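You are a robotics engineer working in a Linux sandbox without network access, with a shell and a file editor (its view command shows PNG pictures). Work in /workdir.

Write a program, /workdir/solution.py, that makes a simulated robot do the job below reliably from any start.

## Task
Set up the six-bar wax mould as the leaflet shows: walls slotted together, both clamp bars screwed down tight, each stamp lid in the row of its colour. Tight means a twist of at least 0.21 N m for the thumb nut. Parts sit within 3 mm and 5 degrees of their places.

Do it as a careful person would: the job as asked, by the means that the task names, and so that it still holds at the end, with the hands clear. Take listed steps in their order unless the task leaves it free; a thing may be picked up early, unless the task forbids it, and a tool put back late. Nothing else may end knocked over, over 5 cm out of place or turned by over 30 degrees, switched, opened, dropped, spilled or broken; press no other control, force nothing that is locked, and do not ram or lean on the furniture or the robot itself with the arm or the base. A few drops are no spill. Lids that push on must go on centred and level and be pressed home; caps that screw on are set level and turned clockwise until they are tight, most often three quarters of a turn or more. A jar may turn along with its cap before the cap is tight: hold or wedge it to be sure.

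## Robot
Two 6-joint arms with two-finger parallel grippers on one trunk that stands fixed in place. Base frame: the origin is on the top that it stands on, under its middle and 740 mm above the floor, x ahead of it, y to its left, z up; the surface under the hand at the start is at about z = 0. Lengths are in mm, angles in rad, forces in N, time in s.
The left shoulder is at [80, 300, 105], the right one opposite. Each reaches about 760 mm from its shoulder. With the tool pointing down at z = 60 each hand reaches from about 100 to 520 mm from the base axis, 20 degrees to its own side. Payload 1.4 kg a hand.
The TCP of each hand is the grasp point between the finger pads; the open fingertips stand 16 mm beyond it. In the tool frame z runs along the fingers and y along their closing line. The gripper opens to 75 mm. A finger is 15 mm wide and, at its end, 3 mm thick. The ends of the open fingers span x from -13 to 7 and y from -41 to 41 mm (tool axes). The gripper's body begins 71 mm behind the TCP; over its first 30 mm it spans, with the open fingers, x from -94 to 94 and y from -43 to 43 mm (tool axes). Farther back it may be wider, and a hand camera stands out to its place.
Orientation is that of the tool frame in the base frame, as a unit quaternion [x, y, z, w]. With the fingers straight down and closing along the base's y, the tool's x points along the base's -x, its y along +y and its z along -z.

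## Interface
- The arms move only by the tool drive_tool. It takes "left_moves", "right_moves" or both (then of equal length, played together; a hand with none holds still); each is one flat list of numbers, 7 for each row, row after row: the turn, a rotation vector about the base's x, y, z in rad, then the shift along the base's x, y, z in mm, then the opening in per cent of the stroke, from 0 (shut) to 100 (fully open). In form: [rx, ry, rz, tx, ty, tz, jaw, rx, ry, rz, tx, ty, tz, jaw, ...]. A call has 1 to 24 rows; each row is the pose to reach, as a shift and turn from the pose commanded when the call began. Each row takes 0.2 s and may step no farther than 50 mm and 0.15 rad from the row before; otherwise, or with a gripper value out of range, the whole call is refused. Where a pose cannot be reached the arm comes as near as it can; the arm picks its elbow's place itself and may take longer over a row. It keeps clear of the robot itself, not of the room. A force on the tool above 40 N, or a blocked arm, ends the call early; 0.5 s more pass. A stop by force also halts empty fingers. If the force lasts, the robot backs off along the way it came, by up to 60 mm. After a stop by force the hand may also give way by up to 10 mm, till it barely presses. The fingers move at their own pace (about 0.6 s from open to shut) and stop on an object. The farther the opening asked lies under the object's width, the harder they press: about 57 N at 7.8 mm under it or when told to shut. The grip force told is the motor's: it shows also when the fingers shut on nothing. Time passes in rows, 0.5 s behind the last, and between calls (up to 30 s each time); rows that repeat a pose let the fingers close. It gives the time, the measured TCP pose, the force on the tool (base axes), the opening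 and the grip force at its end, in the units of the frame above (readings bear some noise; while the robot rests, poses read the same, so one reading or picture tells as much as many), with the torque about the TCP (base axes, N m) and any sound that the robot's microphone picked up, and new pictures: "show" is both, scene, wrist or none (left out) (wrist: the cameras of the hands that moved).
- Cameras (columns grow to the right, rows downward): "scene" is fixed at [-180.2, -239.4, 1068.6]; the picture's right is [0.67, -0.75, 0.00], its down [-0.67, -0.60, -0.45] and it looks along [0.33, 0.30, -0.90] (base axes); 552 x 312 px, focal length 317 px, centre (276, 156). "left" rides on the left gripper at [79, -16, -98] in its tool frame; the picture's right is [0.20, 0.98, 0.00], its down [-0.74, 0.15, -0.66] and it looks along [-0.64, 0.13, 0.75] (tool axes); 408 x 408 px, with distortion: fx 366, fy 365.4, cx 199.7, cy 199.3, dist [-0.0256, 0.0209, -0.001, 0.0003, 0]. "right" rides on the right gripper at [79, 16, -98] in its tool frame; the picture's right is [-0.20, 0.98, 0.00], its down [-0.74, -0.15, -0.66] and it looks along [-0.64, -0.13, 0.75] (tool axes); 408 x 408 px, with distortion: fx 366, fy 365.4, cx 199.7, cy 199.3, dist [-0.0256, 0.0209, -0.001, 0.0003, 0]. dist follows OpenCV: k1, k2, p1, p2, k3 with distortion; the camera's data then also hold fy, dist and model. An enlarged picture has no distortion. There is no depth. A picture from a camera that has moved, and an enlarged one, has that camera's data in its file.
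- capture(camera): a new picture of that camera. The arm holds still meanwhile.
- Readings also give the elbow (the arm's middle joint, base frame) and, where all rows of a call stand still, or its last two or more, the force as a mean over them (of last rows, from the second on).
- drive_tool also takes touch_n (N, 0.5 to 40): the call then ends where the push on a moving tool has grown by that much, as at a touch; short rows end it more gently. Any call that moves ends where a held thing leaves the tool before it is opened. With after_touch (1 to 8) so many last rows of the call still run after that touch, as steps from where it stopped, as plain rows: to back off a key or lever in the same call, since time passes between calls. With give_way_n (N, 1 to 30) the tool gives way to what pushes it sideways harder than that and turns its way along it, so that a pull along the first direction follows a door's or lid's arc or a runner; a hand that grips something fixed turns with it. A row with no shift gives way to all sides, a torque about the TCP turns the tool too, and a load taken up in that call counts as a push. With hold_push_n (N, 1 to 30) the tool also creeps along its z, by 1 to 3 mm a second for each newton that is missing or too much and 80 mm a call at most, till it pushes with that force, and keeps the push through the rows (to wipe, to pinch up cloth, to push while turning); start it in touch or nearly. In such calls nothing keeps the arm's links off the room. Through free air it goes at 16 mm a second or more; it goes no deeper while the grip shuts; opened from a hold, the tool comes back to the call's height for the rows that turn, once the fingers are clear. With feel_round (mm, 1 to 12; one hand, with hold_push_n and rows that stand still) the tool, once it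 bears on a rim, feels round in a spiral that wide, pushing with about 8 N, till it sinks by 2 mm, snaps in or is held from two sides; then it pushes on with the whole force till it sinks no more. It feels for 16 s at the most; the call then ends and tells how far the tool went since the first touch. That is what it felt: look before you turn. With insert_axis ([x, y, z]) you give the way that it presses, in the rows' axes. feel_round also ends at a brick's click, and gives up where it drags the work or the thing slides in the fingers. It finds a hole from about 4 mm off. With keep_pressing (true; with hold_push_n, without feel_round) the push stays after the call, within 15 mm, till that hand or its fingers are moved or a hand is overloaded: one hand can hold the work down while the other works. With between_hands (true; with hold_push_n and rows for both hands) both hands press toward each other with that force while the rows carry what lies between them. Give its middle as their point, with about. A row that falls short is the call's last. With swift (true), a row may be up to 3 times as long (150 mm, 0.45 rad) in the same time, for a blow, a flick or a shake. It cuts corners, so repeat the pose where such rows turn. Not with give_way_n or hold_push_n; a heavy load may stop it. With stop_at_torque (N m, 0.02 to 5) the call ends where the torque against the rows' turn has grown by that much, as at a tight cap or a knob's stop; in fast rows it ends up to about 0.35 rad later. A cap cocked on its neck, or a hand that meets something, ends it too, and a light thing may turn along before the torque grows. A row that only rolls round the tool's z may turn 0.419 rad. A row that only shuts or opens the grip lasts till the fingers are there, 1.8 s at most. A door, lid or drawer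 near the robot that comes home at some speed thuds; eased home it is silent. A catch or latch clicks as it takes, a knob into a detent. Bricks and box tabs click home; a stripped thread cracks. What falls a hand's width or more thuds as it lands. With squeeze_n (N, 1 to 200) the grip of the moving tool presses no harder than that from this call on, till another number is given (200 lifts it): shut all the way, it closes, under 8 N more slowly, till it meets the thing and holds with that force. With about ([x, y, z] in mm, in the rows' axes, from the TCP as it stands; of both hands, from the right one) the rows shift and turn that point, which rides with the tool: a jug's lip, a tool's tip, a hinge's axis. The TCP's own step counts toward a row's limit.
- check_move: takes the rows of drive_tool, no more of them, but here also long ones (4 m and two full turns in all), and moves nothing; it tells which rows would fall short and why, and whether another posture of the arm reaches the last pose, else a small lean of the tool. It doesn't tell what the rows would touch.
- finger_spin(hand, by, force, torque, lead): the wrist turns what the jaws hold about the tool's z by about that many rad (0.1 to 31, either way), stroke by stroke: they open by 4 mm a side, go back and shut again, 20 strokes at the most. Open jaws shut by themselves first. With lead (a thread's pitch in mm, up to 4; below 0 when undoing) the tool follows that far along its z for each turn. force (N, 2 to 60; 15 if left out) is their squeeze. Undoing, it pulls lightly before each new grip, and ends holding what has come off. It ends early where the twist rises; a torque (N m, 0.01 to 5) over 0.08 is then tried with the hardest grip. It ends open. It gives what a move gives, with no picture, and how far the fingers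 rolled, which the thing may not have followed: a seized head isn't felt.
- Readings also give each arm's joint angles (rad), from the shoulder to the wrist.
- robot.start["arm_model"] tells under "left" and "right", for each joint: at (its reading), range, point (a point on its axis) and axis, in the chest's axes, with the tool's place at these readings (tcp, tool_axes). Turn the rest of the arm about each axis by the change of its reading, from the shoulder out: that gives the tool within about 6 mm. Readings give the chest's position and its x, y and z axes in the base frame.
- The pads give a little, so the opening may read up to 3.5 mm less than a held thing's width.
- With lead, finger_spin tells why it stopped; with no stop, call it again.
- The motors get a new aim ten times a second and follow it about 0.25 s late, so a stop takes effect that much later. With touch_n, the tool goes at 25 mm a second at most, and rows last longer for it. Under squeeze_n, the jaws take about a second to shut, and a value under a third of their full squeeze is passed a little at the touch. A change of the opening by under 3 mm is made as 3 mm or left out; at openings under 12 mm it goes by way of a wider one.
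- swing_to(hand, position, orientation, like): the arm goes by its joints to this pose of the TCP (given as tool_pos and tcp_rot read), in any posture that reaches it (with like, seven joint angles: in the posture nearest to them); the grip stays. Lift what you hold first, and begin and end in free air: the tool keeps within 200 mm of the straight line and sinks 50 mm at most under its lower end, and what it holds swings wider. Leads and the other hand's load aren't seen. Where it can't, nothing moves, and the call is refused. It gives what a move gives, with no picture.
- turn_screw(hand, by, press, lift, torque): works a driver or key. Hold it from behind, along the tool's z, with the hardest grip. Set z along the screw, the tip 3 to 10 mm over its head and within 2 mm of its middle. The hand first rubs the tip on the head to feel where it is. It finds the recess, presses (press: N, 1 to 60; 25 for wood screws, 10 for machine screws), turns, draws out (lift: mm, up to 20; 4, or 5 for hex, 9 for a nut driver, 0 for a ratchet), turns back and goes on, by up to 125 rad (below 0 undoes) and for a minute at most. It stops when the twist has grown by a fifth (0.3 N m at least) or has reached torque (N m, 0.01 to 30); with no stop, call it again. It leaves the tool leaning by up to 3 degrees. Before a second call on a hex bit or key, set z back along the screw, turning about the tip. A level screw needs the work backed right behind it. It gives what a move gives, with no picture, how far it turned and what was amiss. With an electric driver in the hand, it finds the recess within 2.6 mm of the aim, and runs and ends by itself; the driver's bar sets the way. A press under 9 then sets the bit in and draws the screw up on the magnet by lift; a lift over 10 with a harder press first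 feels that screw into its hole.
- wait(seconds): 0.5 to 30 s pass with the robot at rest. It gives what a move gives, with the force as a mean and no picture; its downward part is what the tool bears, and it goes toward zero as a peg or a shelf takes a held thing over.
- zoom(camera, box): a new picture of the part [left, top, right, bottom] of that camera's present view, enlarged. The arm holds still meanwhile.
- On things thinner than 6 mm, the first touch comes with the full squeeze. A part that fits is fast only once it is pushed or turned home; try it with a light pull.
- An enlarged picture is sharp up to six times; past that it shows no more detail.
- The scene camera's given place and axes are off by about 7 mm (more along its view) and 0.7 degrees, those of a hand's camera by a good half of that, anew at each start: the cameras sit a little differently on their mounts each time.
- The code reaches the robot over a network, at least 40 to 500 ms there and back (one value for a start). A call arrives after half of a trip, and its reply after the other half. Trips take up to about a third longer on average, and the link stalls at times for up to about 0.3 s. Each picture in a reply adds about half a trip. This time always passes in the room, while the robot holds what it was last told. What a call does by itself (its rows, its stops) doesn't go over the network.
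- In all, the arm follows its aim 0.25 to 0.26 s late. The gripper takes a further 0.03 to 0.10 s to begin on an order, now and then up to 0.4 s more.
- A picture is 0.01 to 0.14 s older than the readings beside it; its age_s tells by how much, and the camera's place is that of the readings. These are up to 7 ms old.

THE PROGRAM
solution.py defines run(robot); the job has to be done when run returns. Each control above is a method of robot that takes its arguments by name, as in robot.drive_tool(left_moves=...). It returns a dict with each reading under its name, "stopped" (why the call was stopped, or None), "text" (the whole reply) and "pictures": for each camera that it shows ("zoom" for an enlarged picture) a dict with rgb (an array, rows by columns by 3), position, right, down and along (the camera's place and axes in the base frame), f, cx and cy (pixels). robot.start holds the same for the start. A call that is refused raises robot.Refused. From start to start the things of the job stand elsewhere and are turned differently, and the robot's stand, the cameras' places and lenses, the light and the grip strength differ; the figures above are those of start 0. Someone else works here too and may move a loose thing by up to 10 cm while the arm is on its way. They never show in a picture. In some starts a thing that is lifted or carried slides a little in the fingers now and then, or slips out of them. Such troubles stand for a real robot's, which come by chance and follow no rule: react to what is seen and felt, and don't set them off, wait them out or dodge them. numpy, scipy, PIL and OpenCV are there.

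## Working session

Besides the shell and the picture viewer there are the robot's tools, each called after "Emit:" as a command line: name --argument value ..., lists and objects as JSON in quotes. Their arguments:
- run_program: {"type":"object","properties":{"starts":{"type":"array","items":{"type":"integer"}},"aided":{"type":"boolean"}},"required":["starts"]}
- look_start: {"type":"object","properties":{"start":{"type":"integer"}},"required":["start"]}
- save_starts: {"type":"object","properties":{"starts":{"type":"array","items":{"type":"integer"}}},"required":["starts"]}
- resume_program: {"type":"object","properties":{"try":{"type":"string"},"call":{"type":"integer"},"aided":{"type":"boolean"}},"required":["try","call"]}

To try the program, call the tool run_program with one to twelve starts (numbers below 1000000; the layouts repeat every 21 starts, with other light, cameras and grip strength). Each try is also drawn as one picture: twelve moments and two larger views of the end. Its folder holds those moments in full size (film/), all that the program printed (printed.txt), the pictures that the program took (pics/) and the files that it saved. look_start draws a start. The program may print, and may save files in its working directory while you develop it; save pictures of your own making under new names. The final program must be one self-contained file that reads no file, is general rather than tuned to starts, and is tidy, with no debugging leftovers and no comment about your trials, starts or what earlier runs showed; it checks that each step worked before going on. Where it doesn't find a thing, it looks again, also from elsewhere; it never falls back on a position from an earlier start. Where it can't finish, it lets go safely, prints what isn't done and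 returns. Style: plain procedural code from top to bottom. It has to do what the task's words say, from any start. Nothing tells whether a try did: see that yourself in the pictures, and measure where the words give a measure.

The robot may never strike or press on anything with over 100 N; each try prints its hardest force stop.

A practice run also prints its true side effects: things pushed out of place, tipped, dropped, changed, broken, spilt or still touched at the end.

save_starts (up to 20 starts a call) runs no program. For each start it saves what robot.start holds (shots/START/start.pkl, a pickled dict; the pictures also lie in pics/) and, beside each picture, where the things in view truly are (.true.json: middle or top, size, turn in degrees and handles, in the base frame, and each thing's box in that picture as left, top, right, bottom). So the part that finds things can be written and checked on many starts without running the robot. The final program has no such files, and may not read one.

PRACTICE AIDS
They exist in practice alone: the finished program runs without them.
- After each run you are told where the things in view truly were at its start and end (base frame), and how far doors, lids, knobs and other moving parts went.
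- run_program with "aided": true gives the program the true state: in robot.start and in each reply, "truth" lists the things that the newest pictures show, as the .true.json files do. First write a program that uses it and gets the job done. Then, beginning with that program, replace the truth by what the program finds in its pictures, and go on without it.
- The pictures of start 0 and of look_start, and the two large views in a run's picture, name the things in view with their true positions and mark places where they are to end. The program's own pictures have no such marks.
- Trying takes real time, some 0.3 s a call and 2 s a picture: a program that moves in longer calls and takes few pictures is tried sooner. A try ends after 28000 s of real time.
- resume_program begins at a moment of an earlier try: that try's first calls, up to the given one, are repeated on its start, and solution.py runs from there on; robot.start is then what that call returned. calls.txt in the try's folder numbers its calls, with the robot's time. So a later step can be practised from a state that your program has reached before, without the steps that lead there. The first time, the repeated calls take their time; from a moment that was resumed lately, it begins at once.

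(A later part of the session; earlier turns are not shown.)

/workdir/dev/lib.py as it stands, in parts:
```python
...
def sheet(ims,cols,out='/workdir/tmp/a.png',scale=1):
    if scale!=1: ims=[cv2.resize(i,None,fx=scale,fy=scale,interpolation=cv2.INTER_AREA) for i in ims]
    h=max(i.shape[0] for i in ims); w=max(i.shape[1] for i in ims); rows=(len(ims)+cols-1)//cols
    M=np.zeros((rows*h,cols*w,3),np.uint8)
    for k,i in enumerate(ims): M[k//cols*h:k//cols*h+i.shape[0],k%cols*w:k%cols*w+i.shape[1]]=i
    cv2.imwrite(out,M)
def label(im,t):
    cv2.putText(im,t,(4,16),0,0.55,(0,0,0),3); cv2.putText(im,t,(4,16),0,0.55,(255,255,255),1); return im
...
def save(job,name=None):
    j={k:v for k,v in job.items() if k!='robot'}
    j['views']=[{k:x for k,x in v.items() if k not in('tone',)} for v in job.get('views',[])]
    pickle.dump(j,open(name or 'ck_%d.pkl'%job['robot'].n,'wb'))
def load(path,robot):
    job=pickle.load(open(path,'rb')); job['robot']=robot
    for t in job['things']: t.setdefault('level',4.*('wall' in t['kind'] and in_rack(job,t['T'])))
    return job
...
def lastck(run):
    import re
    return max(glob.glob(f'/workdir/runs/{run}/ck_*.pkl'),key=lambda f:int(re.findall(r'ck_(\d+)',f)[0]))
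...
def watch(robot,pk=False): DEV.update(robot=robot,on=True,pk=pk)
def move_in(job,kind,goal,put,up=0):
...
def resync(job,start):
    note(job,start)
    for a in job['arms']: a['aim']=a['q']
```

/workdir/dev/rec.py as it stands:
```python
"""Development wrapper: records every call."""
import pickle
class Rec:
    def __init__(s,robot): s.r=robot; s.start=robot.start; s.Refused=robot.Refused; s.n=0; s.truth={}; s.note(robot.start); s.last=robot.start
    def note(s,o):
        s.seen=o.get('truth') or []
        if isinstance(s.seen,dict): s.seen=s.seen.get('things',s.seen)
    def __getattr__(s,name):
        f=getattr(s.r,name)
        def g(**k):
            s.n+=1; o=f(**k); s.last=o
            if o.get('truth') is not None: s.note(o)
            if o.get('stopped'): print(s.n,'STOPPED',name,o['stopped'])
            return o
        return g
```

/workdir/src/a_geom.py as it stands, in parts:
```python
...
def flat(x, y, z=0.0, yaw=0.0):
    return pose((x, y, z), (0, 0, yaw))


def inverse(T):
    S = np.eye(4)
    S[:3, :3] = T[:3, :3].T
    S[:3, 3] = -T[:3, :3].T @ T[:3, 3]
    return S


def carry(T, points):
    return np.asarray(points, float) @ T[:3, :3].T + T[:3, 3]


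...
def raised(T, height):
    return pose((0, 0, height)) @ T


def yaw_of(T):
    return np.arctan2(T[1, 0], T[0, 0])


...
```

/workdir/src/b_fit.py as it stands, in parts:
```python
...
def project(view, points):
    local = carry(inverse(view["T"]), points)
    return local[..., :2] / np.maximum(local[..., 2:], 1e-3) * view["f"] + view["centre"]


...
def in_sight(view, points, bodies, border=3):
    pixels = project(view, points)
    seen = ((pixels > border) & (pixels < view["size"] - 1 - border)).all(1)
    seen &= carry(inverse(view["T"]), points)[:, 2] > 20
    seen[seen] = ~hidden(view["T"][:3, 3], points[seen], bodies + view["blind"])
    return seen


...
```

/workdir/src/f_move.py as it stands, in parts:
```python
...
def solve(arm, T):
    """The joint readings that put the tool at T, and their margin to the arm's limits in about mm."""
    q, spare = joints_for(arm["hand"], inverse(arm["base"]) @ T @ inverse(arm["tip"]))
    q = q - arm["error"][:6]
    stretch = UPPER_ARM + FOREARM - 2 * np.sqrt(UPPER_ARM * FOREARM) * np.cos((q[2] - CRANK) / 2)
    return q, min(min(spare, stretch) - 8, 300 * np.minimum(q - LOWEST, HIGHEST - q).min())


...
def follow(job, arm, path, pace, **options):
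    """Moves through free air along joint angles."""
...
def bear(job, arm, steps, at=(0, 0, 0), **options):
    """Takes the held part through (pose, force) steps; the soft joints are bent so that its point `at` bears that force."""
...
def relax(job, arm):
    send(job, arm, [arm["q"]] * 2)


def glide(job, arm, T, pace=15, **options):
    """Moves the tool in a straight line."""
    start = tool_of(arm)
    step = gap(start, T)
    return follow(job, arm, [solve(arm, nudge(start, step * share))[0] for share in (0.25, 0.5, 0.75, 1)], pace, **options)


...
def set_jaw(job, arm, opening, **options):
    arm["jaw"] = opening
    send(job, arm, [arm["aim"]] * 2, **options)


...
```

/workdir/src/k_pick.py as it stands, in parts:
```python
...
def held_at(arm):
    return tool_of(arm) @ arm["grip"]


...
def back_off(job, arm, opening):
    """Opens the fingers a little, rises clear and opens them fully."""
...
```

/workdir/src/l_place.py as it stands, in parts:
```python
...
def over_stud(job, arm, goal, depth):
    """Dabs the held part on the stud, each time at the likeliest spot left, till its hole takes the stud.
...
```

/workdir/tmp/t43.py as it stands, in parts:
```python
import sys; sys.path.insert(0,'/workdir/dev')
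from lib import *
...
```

```bash
cd /workdir; cat > solution.py <<'E'
import sys; sys.path.insert(0,'/workdir/dev')
from lib import *
from rec import Rec
def run(robot):
    robot=Rec(robot); robot.n=443; job=load('/workdir/runs/024_start11/ck_443.pkl',robot); watch(robot,True)
    def put(job,arm,goal):
        seat=over_stud(job,arm,goal,2.5)
        if seat is None: return False
        def rep(n):
            h=gap(seat,held_at(arm))
            print(n,robot.n,'read',h[:3],h[3:]/DEG,[(x['centre'],x['yaw'],x['tilt']) for x in robot.seen if 'nut' in x['name']])
        for f in (1,3,6):
            bear(job,arm,[(raised(seat,gap(seat,held_at(arm))[2]-1),-f*UP)]*5); rep(f)
        relax(job,arm); job['seat']=seat; save(job); print(arm['q'],robot.last['text'])
        raise SystemExit
    try: move_in(job,'nut',flat(-78,0,NUT_SEAT),put,0)
    except SystemExit: pass
E
```

```text
(no output)
```

Emit:
resume_program --try "024_start11" --call 443 --aided true

```text
start 11: the program ran to its end; ended at 813 s after 29 calls; force stops 0; side effects: cast nut is still touched; picture: runs/026_start11/film.png
truly, at the start (base frame, mm): long mould wall middle [376.0, 212.0, 21.0], turned 0.0 degrees; long mould wall middle [376.0, 248.0, 21.0], turned 0.0 degrees; long mould wall middle [376.0, 284.0, 21.0], turned 0.0 degrees; short mould wall middle [346.0, 503.0, 14.0], turned -144.0 degrees; short mould wall middle [376.0, 356.0, 18.0], turned 0.0 degrees; short mould wall middle [376.0, 392.0, 18.0], turned 0.0 degrees; short mould wall middle [376.0, 428.0, 18.0], turned 0.0 degrees; clamp bar middle [109.0, 67.0, 6.0], turned -98.0 degrees; clamp bar middle [221.0, -10.0, 6.0], turned -103.0 degrees; stamp lid middle [498.0, -257.0,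 16.0], turned -98.0 degrees; stamp lid middle [244.0, -432.0, 16.0], turned 156.0 degrees; stamp lid middle [486.0, -500.0, 16.0], turned -20.0 degrees; stamp lid middle [254.0, -243.0, 16.0], turned 14.0 degrees; stamp lid middle [407.0, -236.0, 16.0], turned -82.0 degrees; stamp lid middle [368.0, -369.0, 16.0], turned -42.0 degrees; thumb nut middle [116.0, -184.0, 9.0], turned 134.0 degrees
truly, at the end (base frame, mm): long mould wall middle [464.0, 0.0, 27.0], turned -90.0 degrees; long mould wall middle [338.0, 0.0, 27.0], turned -90.0 degrees; long mould wall middle [401.0, 0.0, 27.0], turned -90.0 degrees; short mould wall middle [401.0, 135.0, 30.0], turned 180.0 degrees; short mould wall middle [401.0, -44.0, 30.0], turned 0.0 degrees; short mould wall middle [401.0, 46.0, 30.0], turned 0.0 degrees; short mould wall middle [402.0, -135.0, 30.0], turned 0.0 degrees; clamp bar middle [323.0, -1.0, 44.0], turned -90.0 degrees; clamp bar middle [479.0, 0.0, 44.0], turned -90.0 degrees; stamp lid middle [498.0, -257.0, 16.0], turned -98.0 degrees; stamp lid middle [244.0, -432.0, 16.0], turned 156.0 degrees; stamp lid middle [486.0, -500.0, 16.0], turned -20.0 degrees; stamp lid middle [407.0, -236.0, 16.0], turned -82.0 degrees; stamp lid middle [368.0, -369.0, 16.0], turned -42.0 degrees; thumb nut middle [116.0, -184.0, 9.0], turned 134.0 degrees; thumb nut middle [323.0, 0.0, 66.0], turned 159.0 degrees
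nut [-78.   0.] cost 0.8 right spot -0 tilt 5 call 443
opening 25.3 [0.28 0.71 0.08]
dab [-0.2 -0.2] [-0.61  1.25  1.19]
dab [ 0.2 -0.2] [-1.12 -1.16 -6.79]
1 469 read [ 0.14 -0.17  8.4 ] [-0.03  0.02  0.  ] [([116.0, -184.0, 9.0], 134.0, 0)]
3 470 read [-1.06  0.16  7.37] [0.04 0.11 0.13] [([116.0, -184.0, 9.0], 134.0, 0)]
6 471 read [-0.51 -0.11  6.11] [0.03 0.19 0.02] [([116.0, -184.0, 9.0], 134.0, 0)]
[0.91 0.52 1.33 1.15 0.09 0.67] time_s: 812.7
left_tool_pos: [189.9, 555.3, 234.2]
left_tcp_rot: [-0.51, 0.832, 0.115, 0.188]
left_wrist_force: [0.1, -0.5, -0.2]
left_moment: [0.01, 0.01, 0.0]
left_opening: 75.0
left_grasp_force: 0.1
left_joint angles: [-1.1, -0.105, 0.0, 1.499, 1.304, 1.571, -0.002]
left_elbow: [57.0, 292.9, 367.9]
right_tool_pos: [317.5, 10.9, 82.1]
right_tcp_rot: [0.707, -0.701, -0.055, -0.067]
right_wrist_force: [-2.1, -2.2, -2.5]
right_moment: [0.09, 0.02, 0.0]
right_opening: 25.3
right_grasp_force: 53.3
right_joint angles: [0.908, 0.515, 0.0, 1.328, 1.15, 1.478, -0.665]
right_elbow: [152.1, -181.8, 335.0]
right joints allow a turn about the tool's z of: [2.793, -1.396]
chest position: [0.1, 0.1, 104.8]
chest axes: [[1.0, 0.0, 0.0], [0.0, 1.0, 0.0], [0.0, 0.0, 1.0]]
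```

```bash
cd /workdir; cat > solution.py <<'E'
import sys; sys.path.insert(0,'/workdir/dev')
from lib import *
from rec import Rec
def run(robot):
    robot=Rec(robot); robot.n=472; job=load('/workdir/runs/026_start11/ck_472.pkl',robot); watch(robot,True)
    arm=job['arms'][1]; seat=job['seat']; robot.capture(camera='right')
    ok=[a for a in range(-200,200,5) if solve(arm,seat@flat(0,0,0,a*DEG)@inverse(arm['grip']))[1]>15]; print(ok[0],ok[-1],len(ok))
    def rep(n,T):
        h=gap(T,held_at(arm))
        print(n,robot.n,'z %.1f'%gap(seat,held_at(arm))[2],'miss',h[:2],h[3:]/DEG,robot.last['right_moment'],arm['opening'],[(x['centre'],x['yaw'],x['tilt']) for x in robot.seen if 'nut' in x['name'] and x['centre'][2]>30],robot.last.get('sound') or '')
    a0=0; hi=min(ok[-1],60); lo=max(ok[0],-60)
    for k in range(14):
        z=gap(seat,held_at(arm))[2]
        steps=[(seat@flat(0,0,z-0.5,a*DEG),-2*UP) for a in np.linspace(a0,lo,22)]
        st=bear(job,arm,steps+steps[-1:]*2,stop_at_torque=0.5); rep(('turn',k),steps[-1][0])
        if st or gap(steps[-1][0],held_at(arm))[5]>4*DEG: break
        relax(job,arm); z=gap(seat,held_at(arm))[2]; set_jaw(job,arm,38)
        follow(job,arm,[solve(arm,seat@flat(0,0,z,a*DEG)@inverse(arm['grip']))[0] for a in np.linspace(lo,hi,8)[1:]],40)
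        set_jaw(job,arm,0); a0=hi
    print(robot.last['text'][:200]); relax(job,arm); save(job)
E
```

```text
(no output)
```

Emit:
resume_program --try "026_start11" --call 472 --aided true

```text
start 11: the program ran to its end; ended at 1024 s after 72 calls; force stops 0; side effects: cast nut is still touched; picture: runs/027_start11/film.png
truly, at the start (base frame, mm): long mould wall middle [376.0, 212.0, 21.0], turned 0.0 degrees; long mould wall middle [376.0, 248.0, 21.0], turned 0.0 degrees; long mould wall middle [376.0, 284.0, 21.0], turned 0.0 degrees; short mould wall middle [346.0, 503.0, 14.0], turned -144.0 degrees; short mould wall middle [376.0, 356.0, 18.0], turned 0.0 degrees; short mould wall middle [376.0, 392.0, 18.0], turned 0.0 degrees; short mould wall middle [376.0, 428.0, 18.0], turned 0.0 degrees; clamp bar middle [109.0, 67.0, 6.0], turned -98.0 degrees; clamp bar middle [221.0, -10.0, 6.0], turned -103.0 degrees; stamp lid middle [498.0, -257.0, 16.0], turned -98.0 degrees; stamp lid middle [244.0, -432.0, 16.0], turned 156.0 degrees; stamp lid middle [486.0, -500.0, 16.0], turned -20.0 degrees; stamp lid middle [254.0, -243.0, 16.0], turned 14.0 degrees; stamp lid middle [407.0, -236.0, 16.0], turned -82.0 degrees; stamp lid middle [368.0, -369.0, 16.0], turned -42.0 degrees; thumb nut middle [116.0, -184.0, 9.0], turned 134.0 degrees
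truly, at the end (base frame, mm): long mould wall middle [464.0, 0.0, 27.0], turned -90.0 degrees; long mould wall middle [338.0, 0.0, 27.0], turned -90.0 degrees; long mould wall middle [401.0, 0.0, 27.0], turned -90.0 degrees; short mould wall middle [401.0, 135.0, 30.0], turned 180.0 degrees; short mould wall middle [401.0, -44.0, 30.0], turned 0.0 degrees; short mould wall middle [401.0, 46.0, 30.0], turned 0.0 degrees; short mould wall middle [402.0, -135.0, 30.0], turned 0.0 degrees; clamp bar middle [324.0, 1.0, 44.0], turned -90.0 degrees; clamp bar middle [479.0, 0.0, 44.0], turned -90.0 degrees; stamp lid middle [498.0, -257.0, 16.0], turned -98.0 degrees; stamp lid middle [244.0, -432.0, 16.0], turned 156.0 degrees; stamp lid middle [486.0, -500.0, 16.0], turned -20.0 degrees; stamp lid middle [407.0, -236.0, 16.0], turned -82.0 degrees; stamp lid middle [368.0, -369.0, 16.0], turned -42.0 degrees; thumb nut middle [116.0, -184.0, 9.0], turned 134.0 degrees; thumb nut middle [323.0, 0.0, 60.0], turned -17.0 degrees
-150 70 45
('turn', 0) 474 z 7.7 miss [-0.02 -0.18] [-0.24 -0.37  0.73] [-0.24, 0.1, 0.1] 25.2 [([323.0, 0.0, 66.0], 100.0, 0)] 
('turn', 1) 479 z 7.6 miss [0.78 0.05] [-0.65  0.46  0.53] [0.21, -0.03, 0.04] 26.9 [([323.0, 0.0, 65.0], -20.0, 0)] 
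('turn', 2) 484 z 6.5 miss [-1.4  -1.71] [-0.76  0.77  0.66] [-0.2, -0.04, 0.08] 26.4 [([323.0, 0.0, 65.0], -138.0, 0)] 
('turn', 3) 489 z 6.7 miss [-0.51 -1.13] [-0.74  0.62  0.53] [-0.07, 0.02, 0.12] 25.2 [([323.0, 0.0, 65.0], 100.0, 0)] 
('turn', 4) 494 z 6.0 miss [-0.89 -0.88] [-0.74  0.78  0.43] [-0.04, 0.06, 0.07] 26.9 [([323.0, 0.0, 64.0], -20.0, 0)] 
('turn', 5) 499 z 3.9 miss [-0.98 -0.8 ] [-0.7   0.5   0.64] [0.02, 0.14, 0.09] 26.4 [([323.0, 0.0, 64.0], -138.0, 0)] 
('turn', 6) 504 z 2.1 miss [-0.24 -1.27] [-0.36  0.19  0.64] [-0.44, -0.04, 0.07] 25.2 [([323.0, 0.0, 63.0], 100.0, 0)] 
('turn', 7) 509 z 0.8 miss [-0.74 -1.44] [-0.57  0.46  0.53] [-0.1, 0.02, 0.09] 26.9 [([323.0, 0.0, 63.0], -20.0, 0)] 
('turn', 8) 514 z 0.7 miss [ 0.35 -0.52] [-0.74  0.6  -0.04] [-0.04, 0.14, 0.08] 26.4 [([323.0, 0.0, 63.0], -138.0, 0)] 
('turn', 9) 519 z -0.3 miss [-2.03 -1.3 ] [-0.98  0.61  0.63] [-0.09, 0.04, 0.08] 25.3 [([323.0, 0.0, 62.0], 100.0, 0)] 
('turn', 10) 524 z -1.9 miss [ 0.53 -0.44] [-0.41  0.22  0.64] [-0.17, -0.01, 0.1] 26.9 [([323.0, 0.0, 62.0], -19.0, 0)] 
('turn', 11) 529 z -1.0 miss [-0.69 -1.02] [-1.14  0.43  0.73] [-0.11, -0.02, 0.06] 26.4 [([323.0, 0.0, 61.0], -136.0, 0)] 
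('turn', 12) 534 z -3.0 miss [-1.4  -1.49] [-0.87  0.9   0.37] [0.2, 0.02, 0.07] 25.3 [([323.0, 0.0, 61.0], 100.0, 0)] 
('turn', 13) 539 z -3.5 miss [-0.65 -1.19] [-1.    0.7   1.27] [0.29, -0.01, 0.12] 27.0 [([323.0, 0.0, 60.0], -19.0, 0)] 
time_s: 1023.3
left_tool_pos: [189.9, 555.1, 234.6]
left_tcp_rot: [-0.508, 0.833, 0.115, 0.188]
left_wrist_force: [-0.5, 0.6, 0.1]
left_mean force: [0.08, -0.07, -0.08]
left_moment: [0.0, -0.03, 0.0]
```

```bash
cd /workdir; ls runs/027_start11/*.pkl; cat > solution.py <<'E'
import sys; sys.path.insert(0,'/workdir/dev')
from lib import *
from rec import Rec
def run(robot):
    robot=Rec(robot); robot.n=544; job=load(lastck('027_start11'),robot); watch(robot,True)
    arm=job['arms'][1]; seat=job['seat']; robot.capture(camera='right')
    def rep(n,T):
        h=gap(T,held_at(arm))
        print(n,robot.n,'z %.1f'%gap(seat,held_at(arm))[2],'miss',h[:2],h[3:]/DEG,robot.last['right_moment'],arm['opening'],[(x['centre'],x['yaw'],x['tilt']) for x in robot.seen if 'nut' in x['name'] and x['centre'][2]>30],robot.last.get('sound') or '')
    hi,lo=60,-60; z=3
    set_jaw(job,arm,38); glide(job,arm,seat@flat(0,0,z,hi*DEG)@inverse(arm['grip'])); set_jaw(job,arm,0)
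    for k in range(8):
        steps=[(seat@flat(0,0,z,a*DEG),0*UP) for a in np.linspace(hi,lo,22)]
        st=bear(job,arm,steps+steps[-1:]*2,stop_at_torque=0.15); rep(('turn',k),steps[-1][0])
        if st or gap(steps[-1][0],held_at(arm))[5]>4*DEG: break
        relax(job,arm); set_jaw(job,arm,38)
        follow(job,arm,[solve(arm,seat@flat(0,0,z,a*DEG)@inverse(arm['grip']))[0] for a in np.linspace(lo,hi,8)[1:]],40)
        set_jaw(job,arm,0)
    save(job)
    a=yaw_of(inverse(seat)@held_at(arm))/DEG; print('at',a)
    for d in (2,4,6,8,11,14,18,22,26,30,36,42):
        T=seat@flat(0,0,z,(a-d)*DEG); bear(job,arm,[(T,0*UP)]*3); rep(d,T)
        if 'crack' in robot.last['text']: print(robot.last['text'][-300:]); break
    relax(job,arm)
E
```

```text
runs/027_start11/ck_544.pkl
```

Emit:
resume_program --try "027_start11" --call 544 --aided true

```text
start 11: the program ran to its end; ended at 1086 s after 28 calls; force stops 0; side effects: cast nut is still touched; picture: runs/028_start11/film.png
truly, at the start (base frame, mm): long mould wall middle [376.0, 212.0, 21.0], turned 0.0 degrees; long mould wall middle [376.0, 248.0, 21.0], turned 0.0 degrees; long mould wall middle [376.0, 284.0, 21.0], turned 0.0 degrees; short mould wall middle [346.0, 503.0, 14.0], turned -144.0 degrees; short mould wall middle [376.0, 356.0, 18.0], turned 0.0 degrees; short mould wall middle [376.0, 392.0, 18.0], turned 0.0 degrees; short mould wall middle [376.0, 428.0, 18.0], turned 0.0 degrees; clamp bar middle [109.0, 67.0, 6.0], turned -98.0 degrees; clamp bar middle [221.0, -10.0, 6.0], turned -103.0 degrees; stamp lid middle [498.0, -257.0, 16.0], turned -98.0 degrees; stamp lid middle [244.0, -432.0, 16.0], turned 156.0 degrees; stamp lid middle [486.0, -500.0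, 16.0], turned -20.0 degrees; stamp lid middle [254.0, -243.0, 16.0], turned 14.0 degrees; stamp lid middle [407.0, -236.0, 16.0], turned -82.0 degrees; stamp lid middle [368.0, -369.0, 16.0], turned -42.0 degrees; thumb nut middle [116.0, -184.0, 9.0], turned 134.0 degrees
truly, at the end (base frame, mm): long mould wall middle [464.0, 0.0, 27.0], turned -90.0 degrees; long mould wall middle [338.0, 0.0, 27.0], turned -90.0 degrees; long mould wall middle [401.0, 0.0, 27.0], turned -90.0 degrees; short mould wall middle [401.0, 135.0, 30.0], turned 180.0 degrees; short mould wall middle [401.0, -44.0, 30.0], turned 0.0 degrees; short mould wall middle [401.0, 46.0, 30.0], turned 0.0 degrees; short mould wall middle [402.0, -135.0, 30.0], turned 0.0 degrees; clamp bar middle [324.0, 1.0, 44.0], turned -90.0 degrees; clamp bar middle [479.0, 0.0, 44.0], turned -90.0 degrees; stamp lid middle [498.0, -257.0, 16.0], turned -98.0 degrees; stamp lid middle [244.0, -432.0, 16.0], turned 156.0 degrees; stamp lid middle [486.0, -500.0, 16.0], turned -20.0 degrees; stamp lid middle [254.0, -243.0, 16.0], turned 14.0 degrees; stamp lid middle [407.0, -236.0, 16.0], turned -82.0 degrees; stamp lid middle [368.0, -369.0, 16.0], turned -42.0 degrees; thumb nut middle [116.0, -184.0, 9.0], turned 134.0 degrees
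('turn', 0) 549 z 1.0 miss [ 0.13 -0.61] [-0.94  0.73  0.41] [-0.2, -0.08, 0.12] 25.2 [([323.0, 0.0, 60.0], -128.0, 0)] 
('turn', 1) 554 z 3.6 miss [-0.69 -0.91] [-0.29 -0.    0.52] [-0.19, -0.01, 0.06] 26.7 [([323.0, 0.0, 60.0], 112.0, 0)] 
559 STOPPED drive_tool stopped in row 23 (right hand): the torque grew by the amount asked; the commanded pose is now the measured one
('turn', 2) 559 z 2.4 miss [-0.83  0.2 ] [-0.58  0.62  0.66] [0.06, -0.01, -0.04] 26.5 [([323.0, 0.0, 59.0], -5.0, 0)] 
at -59.341126453528865
2 560 z 2.8 miss [-0.27 -0.58] [-0.29  0.19  0.21] [-0.26, -0.05, 0.05] 26.5 [([323.0, 0.0, 59.0], -7.0, 0)] 
4 561 z 3.0 miss [-0.71 -0.35] [-0.16 -0.02  0.48] [0.05, -0.03, 0.07] 26.5 [([323.0, 0.0, 59.0], -8.0, 0)] 
6 562 z 3.0 miss [-0.63 -0.38] [-0.2   0.01  0.58] [0.11, 0.11, 0.1] 26.5 [([323.0, 0.0, 59.0], -10.0, 0)] 
8 563 z 2.5 miss [-0.14 -0.63] [-0.25 -0.    0.39] [-0.1, 0.02, 0.03] 26.5 [([323.0, 0.0, 59.0], -12.0, 0)] 
11 564 z 2.9 miss [-0.12 -0.24] [-0.26 -0.03  0.4 ] [0.24, 0.11, 0.06] 26.5 [([323.0, 0.0, 59.0], -15.0, 0)] 
14 565 z 2.7 miss [-0.45 -0.51] [-0.21  0.17  0.43] [-0.05, 0.04, 0.11] 26.5 [([323.0, 0.0, 59.0], -18.0, 0)] 
18 566 z 2.7 miss [-0.27 -0.38] [-0.31  0.2   0.75] [0.06, 0.06, 0.06] 26.5 [([323.0, 0.0, 59.0], -22.0, 0)] 
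22 567 z 2.8 miss [-0.04 -0.25] [-0.11  0.06  0.56] [-0.35, -0.02, 0.06] 26.5 [([323.0, 0.0, 59.0], -26.0, 0)] 
26 568 z 2.8 miss [-0.61  0.36] [-0.23  0.17  0.77] [0.2, 0.12, 0.08] 26.5 [([323.0, 0.0, 59.0], -30.0, 0)] 
30 569 z 2.4 miss [-0.61 -0.02] [-0.38  0.38  0.76] [0.24, -0.02, 0.11] 26.5 [([323.0, 0.0, 59.0], -34.0, 0)] 
36 570 z 2.6 miss [-0.62  0.2 ] [-0.34  0.51  0.35] [0.2, 0.03, 0.06] 26.5 [([323.0, 0.0, 59.0], -40.0, 0)] 
42 571 z 2.9 miss [0.04 0.37] [-0.2   0.29  0.34] [0.01, 0.03, 0.07] 26.5 [([323.0, 0.0, 59.0], -46.0, 0)]
```

```bash
cd /workdir; cat > solution.py <<'E'
import sys; sys.path.insert(0,'/workdir/dev')
from lib import *
from rec import Rec
def run(robot):
    robot=Rec(robot); robot.n=559; job=load(lastck('028_start11'),robot); watch(robot,True)
    arm=job['arms'][1]; seat=job['seat']; robot.capture(camera='right')
    def rep(n,T):
        h=gap(T,held_at(arm))
        print(n,robot.n,'lag %.1f'%(h[5]/DEG),h[:2],robot.last['right_moment'][2],arm['opening'],[(x['centre'][2],x['yaw']) for x in robot.seen if 'nut' in x['name'] and x['centre'][2]>30],robot.last.get('sound') or '')
    hi,lo=60,-60; z=3
    for k in range(4):
        relax(job,arm); set_jaw(job,arm,38)
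        follow(job,arm,[solve(arm,seat@flat(0,0,z,a*DEG)@inverse(arm['grip']))[0] for a in np.linspace(lo,hi,8)[1:]],40)
        set_jaw(job,arm,0); a=hi; tight=0
        while a>lo-(60 if tight else 0):
            a-=2.5 if tight else 6
            T=seat@flat(0,0,z,a*DEG); bear(job,arm,[(T,0*UP)]*2); lag=gap(T,held_at(arm))[5]/DEG
            if lag>1.2 and not tight: save(job)
            if lag>1.2 or tight: tight+=1; rep(a,T)
            if 'crack' in robot.last['text']: print(robot.last['text'][-300:]); return
            if tight>16: break
        rep(('end',k),T)
        if tight: break
    relax(job,arm); rep('relaxed',T)
E
```

```text
(no output)
```

Emit:
resume_program --try "028_start11" --call 559 --aided true

```text
start 11: the program ran to its end; ended at 1141 s after 60 calls; force stops 0; side effects: cast nut is still touched; picture: runs/029_start11/film.png
truly, at the start (base frame, mm): long mould wall middle [376.0, 212.0, 21.0], turned 0.0 degrees; long mould wall middle [376.0, 248.0, 21.0], turned 0.0 degrees; long mould wall middle [376.0, 284.0, 21.0], turned 0.0 degrees; short mould wall middle [346.0, 503.0, 14.0], turned -144.0 degrees; short mould wall middle [376.0, 356.0, 18.0], turned 0.0 degrees; short mould wall middle [376.0, 392.0, 18.0], turned 0.0 degrees; short mould wall middle [376.0, 428.0, 18.0], turned 0.0 degrees; clamp bar middle [109.0, 67.0, 6.0], turned -98.0 degrees; clamp bar middle [221.0, -10.0, 6.0], turned -103.0 degrees; stamp lid middle [498.0, -257.0, 16.0], turned -98.0 degrees; stamp lid middle [244.0, -432.0, 16.0], turned 156.0 degrees; stamp lid middle [486.0, -500.0, 16.0], turned -20.0 degrees; stamp lid middle [254.0, -243.0, 16.0], turned 14.0 degrees; stamp lid middle [407.0, -236.0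, 16.0], turned -82.0 degrees; stamp lid middle [368.0, -369.0, 16.0], turned -42.0 degrees; thumb nut middle [116.0, -184.0, 9.0], turned 134.0 degrees
truly, at the end (base frame, mm): long mould wall middle [464.0, 0.0, 27.0], turned -90.0 degrees; long mould wall middle [339.0, 0.0, 27.0], turned -90.0 degrees; long mould wall middle [401.0, 0.0, 27.0], turned -90.0 degrees; short mould wall middle [401.0, 135.0, 30.0], turned 180.0 degrees; short mould wall middle [401.0, -44.0, 30.0], turned 0.0 degrees; short mould wall middle [401.0, 46.0, 30.0], turned 0.0 degrees; clamp bar middle [324.0, 1.0, 44.0], turned -90.0 degrees; clamp bar middle [479.0, 0.0, 44.0], turned -90.0 degrees; stamp lid middle [498.0, -257.0, 16.0], turned -98.0 degrees; stamp lid middle [244.0, -432.0, 16.0], turned 156.0 degrees; stamp lid middle [486.0, -500.0, 16.0], turned -20.0 degrees; stamp lid middle [407.0, -236.0, 16.0], turned -82.0 degrees; stamp lid middle [368.0, -369.0, 16.0], turned -42.0 degrees; thumb nut middle [116.0, -184.0, 9.0], turned 134.0 degrees; thumb nut middle [323.0, 0.0, 58.0], turned 114.0 degrees; leaflet middle [655.0, 65.0, 133.0], turned -90.0 degrees
('end', 0) 584 lag 0.5 [-0.42 -1.17] 0.08 25.2 [(59.0, -126.0)] 
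-24 602 lag 1.2 [ 0.5  -1.32] 0.18 26.7 [(59.0, 151.0)] 
-26.5 603 lag 1.3 [-0.16 -0.67] 0.19 26.7 [(59.0, 148.0)] 
-29.0 604 lag 1.4 [ 0.55 -1.07] 0.2 26.7 [(59.0, 146.0)] 
-31.5 605 lag 1.5 [ 0.07 -0.73] 0.22 26.7 [(59.0, 144.0)] 
-34.0 606 lag 1.7 [ 0.22 -0.64] 0.2 26.7 [(59.0, 141.0)] 
-36.5 607 lag 1.9 [ 0.34 -0.95] 0.22 26.7 [(59.0, 139.0)] 
-39.0 608 lag 1.8 [-0.   -1.16] 0.22 26.7 [(59.0, 137.0)] 
-41.5 609 lag 1.9 [ 0.18 -1.35] 0.29 26.7 [(59.0, 134.0)] 
-44.0 610 lag 2.1 [-0.12 -1.03] 0.28 26.7 [(59.0, 132.0)] 
-46.5 611 lag 2.4 [ 0.13 -0.99] 0.39 26.7 [(59.0, 130.0)] 
-49.0 612 lag 2.5 [ 0.36 -1.08] 0.3 26.7 [(59.0, 127.0)] 
-51.5 613 lag 2.8 [-0.31 -0.91] 0.32 26.7 [(59.0, 125.0)] 
-54.0 614 lag 2.9 [-0.22 -0.42] 0.37 26.7 [(59.0, 123.0)] 
-56.5 615 lag 3.2 [ 0.14 -1.01] 0.42 26.9 [(59.0, 121.0)] 
-59.0 616 lag 3.3 [ 0.04 -0.19] 0.43 26.9 [(59.0, 118.0)] 
-61.5 617 lag 3.7 [-0.06 -0.73] 0.46 26.9 [(58.0, 116.0)] 
-64.0 618 lag 4.1 [-0.19 -0.41] 0.5 26.9 [(58.0, 114.0)] 
('end', 1) 618 lag 4.1 [-0.19 -0.41] 0.5 26.9 [(58.0, 114.0)] 
relaxed 619 lag 4.2 [-0.48  0.19] -0.08 26.9 [(58.0, 114.0)]
```

```bash
cd /workdir; cat > solution.py <<'E'
import sys; sys.path.insert(0,'/workdir/dev')
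from lib import *
from rec import Rec
def run(robot):
    robot=Rec(robot); robot.n=619; job=load(lastck('029_start11'),robot); resync(job,robot.start); watch(robot,True)
    arm=job['arms'][1]; seat=job['seat']; robot.capture(camera='right')
    z=3; a=-60
    for k in range(16):
        a-=5
        T=seat@flat(0,0,z,a*DEG); bear(job,arm,[(T,0*UP)]*2); h=gap(T,held_at(arm))
        print(a,'lag %.1f roll %.1f'%(h[5]/DEG,(arm['aim']-arm['q'])[5]/DEG),robot.last['right_moment'][2],arm['opening'],[(x['centre'][2],x['yaw']) for x in robot.seen if 'nut' in x['name'] and x['centre'][2]>30],robot.last.get('sound') or '')
        if 'crack' in robot.last['text']: print(robot.last['text'][-300:]); break
    relax(job,arm); back_off(job,arm,40)
E
```

```text
(no output)
```

Emit:
resume_program --try "029_start11" --call 619 --aided true

```text
start 11: the program ran to its end; ended at 1164 s after 21 calls; force stops 0; side effects: none; picture: runs/030_start11/film.png
truly, at the start (base frame, mm): long mould wall middle [376.0, 212.0, 21.0], turned 0.0 degrees; long mould wall middle [376.0, 248.0, 21.0], turned 0.0 degrees; long mould wall middle [376.0, 284.0, 21.0], turned 0.0 degrees; short mould wall middle [346.0, 503.0, 14.0], turned -144.0 degrees; short mould wall middle [376.0, 356.0, 18.0], turned 0.0 degrees; short mould wall middle [376.0, 392.0, 18.0], turned 0.0 degrees; short mould wall middle [376.0, 428.0, 18.0], turned 0.0 degrees; clamp bar middle [109.0, 67.0, 6.0], turned -98.0 degrees; clamp bar middle [221.0, -10.0, 6.0], turned -103.0 degrees; stamp lid middle [498.0, -257.0, 16.0], turned -98.0 degrees; stamp lid middle [244.0, -432.0, 16.0], turned 156.0 degrees; stamp lid middle [486.0, -500.0, 16.0], turned -20.0 degrees; stamp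 lid middle [254.0, -243.0, 16.0], turned 14.0 degrees; stamp lid middle [407.0, -236.0, 16.0], turned -82.0 degrees; stamp lid middle [368.0, -369.0, 16.0], turned -42.0 degrees; thumb nut middle [116.0, -184.0, 9.0], turned 134.0 degrees
truly, at the end (base frame, mm): long mould wall middle [464.0, 0.0, 27.0], turned -90.0 degrees; long mould wall middle [339.0, 0.0, 27.0], turned -90.0 degrees; long mould wall middle [401.0, 0.0, 27.0], turned -90.0 degrees; short mould wall middle [401.0, 135.0, 30.0], turned 180.0 degrees; short mould wall middle [401.0, -44.0, 30.0], turned 0.0 degrees; short mould wall middle [401.0, 46.0, 30.0], turned 0.0 degrees; short mould wall middle [402.0, -135.0, 30.0], turned 0.0 degrees; clamp bar middle [324.0, 1.0, 44.0], turned -90.0 degrees; clamp bar middle [479.0, 0.0, 44.0], turned -90.0 degrees; stamp lid middle [498.0, -257.0, 16.0], turned -98.0 degrees; stamp lid middle [244.0, -432.0, 16.0], turned 156.0 degrees; stamp lid middle [486.0, -500.0, 16.0], turned -20.0 degrees; stamp lid middle [254.0, -243.0, 16.0], turned 14.0 degrees; stamp lid middle [407.0, -236.0, 16.0], turned -82.0 degrees; stamp lid middle [368.0, -369.0, 16.0], turned -42.0 degrees; thumb nut middle [116.0, -184.0, 9.0], turned 134.0 degrees
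-65 lag 3.5 roll -3.6 0.51 26.9 [] 
-70 lag 4.0 roll -4.1 0.51 26.9 [] 
-75 lag 3.2 roll -3.2 0.49 26.9 [] 
-80 lag 2.0 roll -2.3 0.35 26.5 [] 
-85 lag 0.7 roll -1.2 0.17 26.0 [] 
-90 lag 1.2 roll -1.5 0.19 25.3 [] 
-95 lag 2.4 roll -2.7 0.39 25.2 [] 
-100 lag 3.9 roll -4.2 0.65 25.2 [] 
-105 lag 4.9 roll -5.1 0.78 25.3 [] 
-110 lag 5.4 roll -5.7 0.79 25.3 [] 
-115 lag 5.8 roll -6.0 0.89 25.5 [] 
-120 lag 5.4 roll -5.6 0.82 26.2 [] 
-125 lag 4.6 roll -4.6 0.71 26.7 [] 
-130 lag 4.0 roll -4.1 0.61 26.9 [] 
-135 lag 3.0 roll -3.2 0.49 26.9 [] 
-140 lag 2.1 roll -2.5 0.31 26.5 []
```

```bash
cd /workdir; cat > tmp/t44.py <<'E'
import sys; sys.path.insert(0,'/workdir/dev')
from lib import *
ims=[]
for s in (11,0,17,18):
    job=pickle.load(open(lastck('014_start%d'%s),'rb'))
    g=np.stack(np.meshgrid(np.arange(-700,700,3.5),np.arange(360,-500,-3.5)),-1)[...,::-1].copy(); g[...,1]*=-1
    P=carry(job['plate'],np.concatenate([g.reshape(-1,2),np.full((g.shape[0]*g.shape[1],1),8.)],1))
    best=np.full(len(P),-1.); out=np.zeros((len(P),3),np.uint8)
    for v in job['views']:
        ok=in_sight(v,P,[]); r=v['T'][:3,3]-P; sc=np.where(ok,r[:,2]/np.linalg.norm(r,axis=1),-2); u=np.rint(project(v,P[sc>best])).astype(int)
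        out[sc>best]=v['rgb'][u[:,1],u[:,0],::-1]; best=np.maximum(best,sc)
    im=cv2.resize(out.reshape(*g.shape[:2],3),None,fx=2,fy=2)
    px=lambda x,y:(int((700-y)/1.75),int((360-x)/1.75))
    cv2.rectangle(im,px(140,455),px(-188,185),(255,255,0),1); ims.append(label(im,str(s)))
sheet(ims,2)
E
python3 tmp/t44.py
```

```text
(no output)
```

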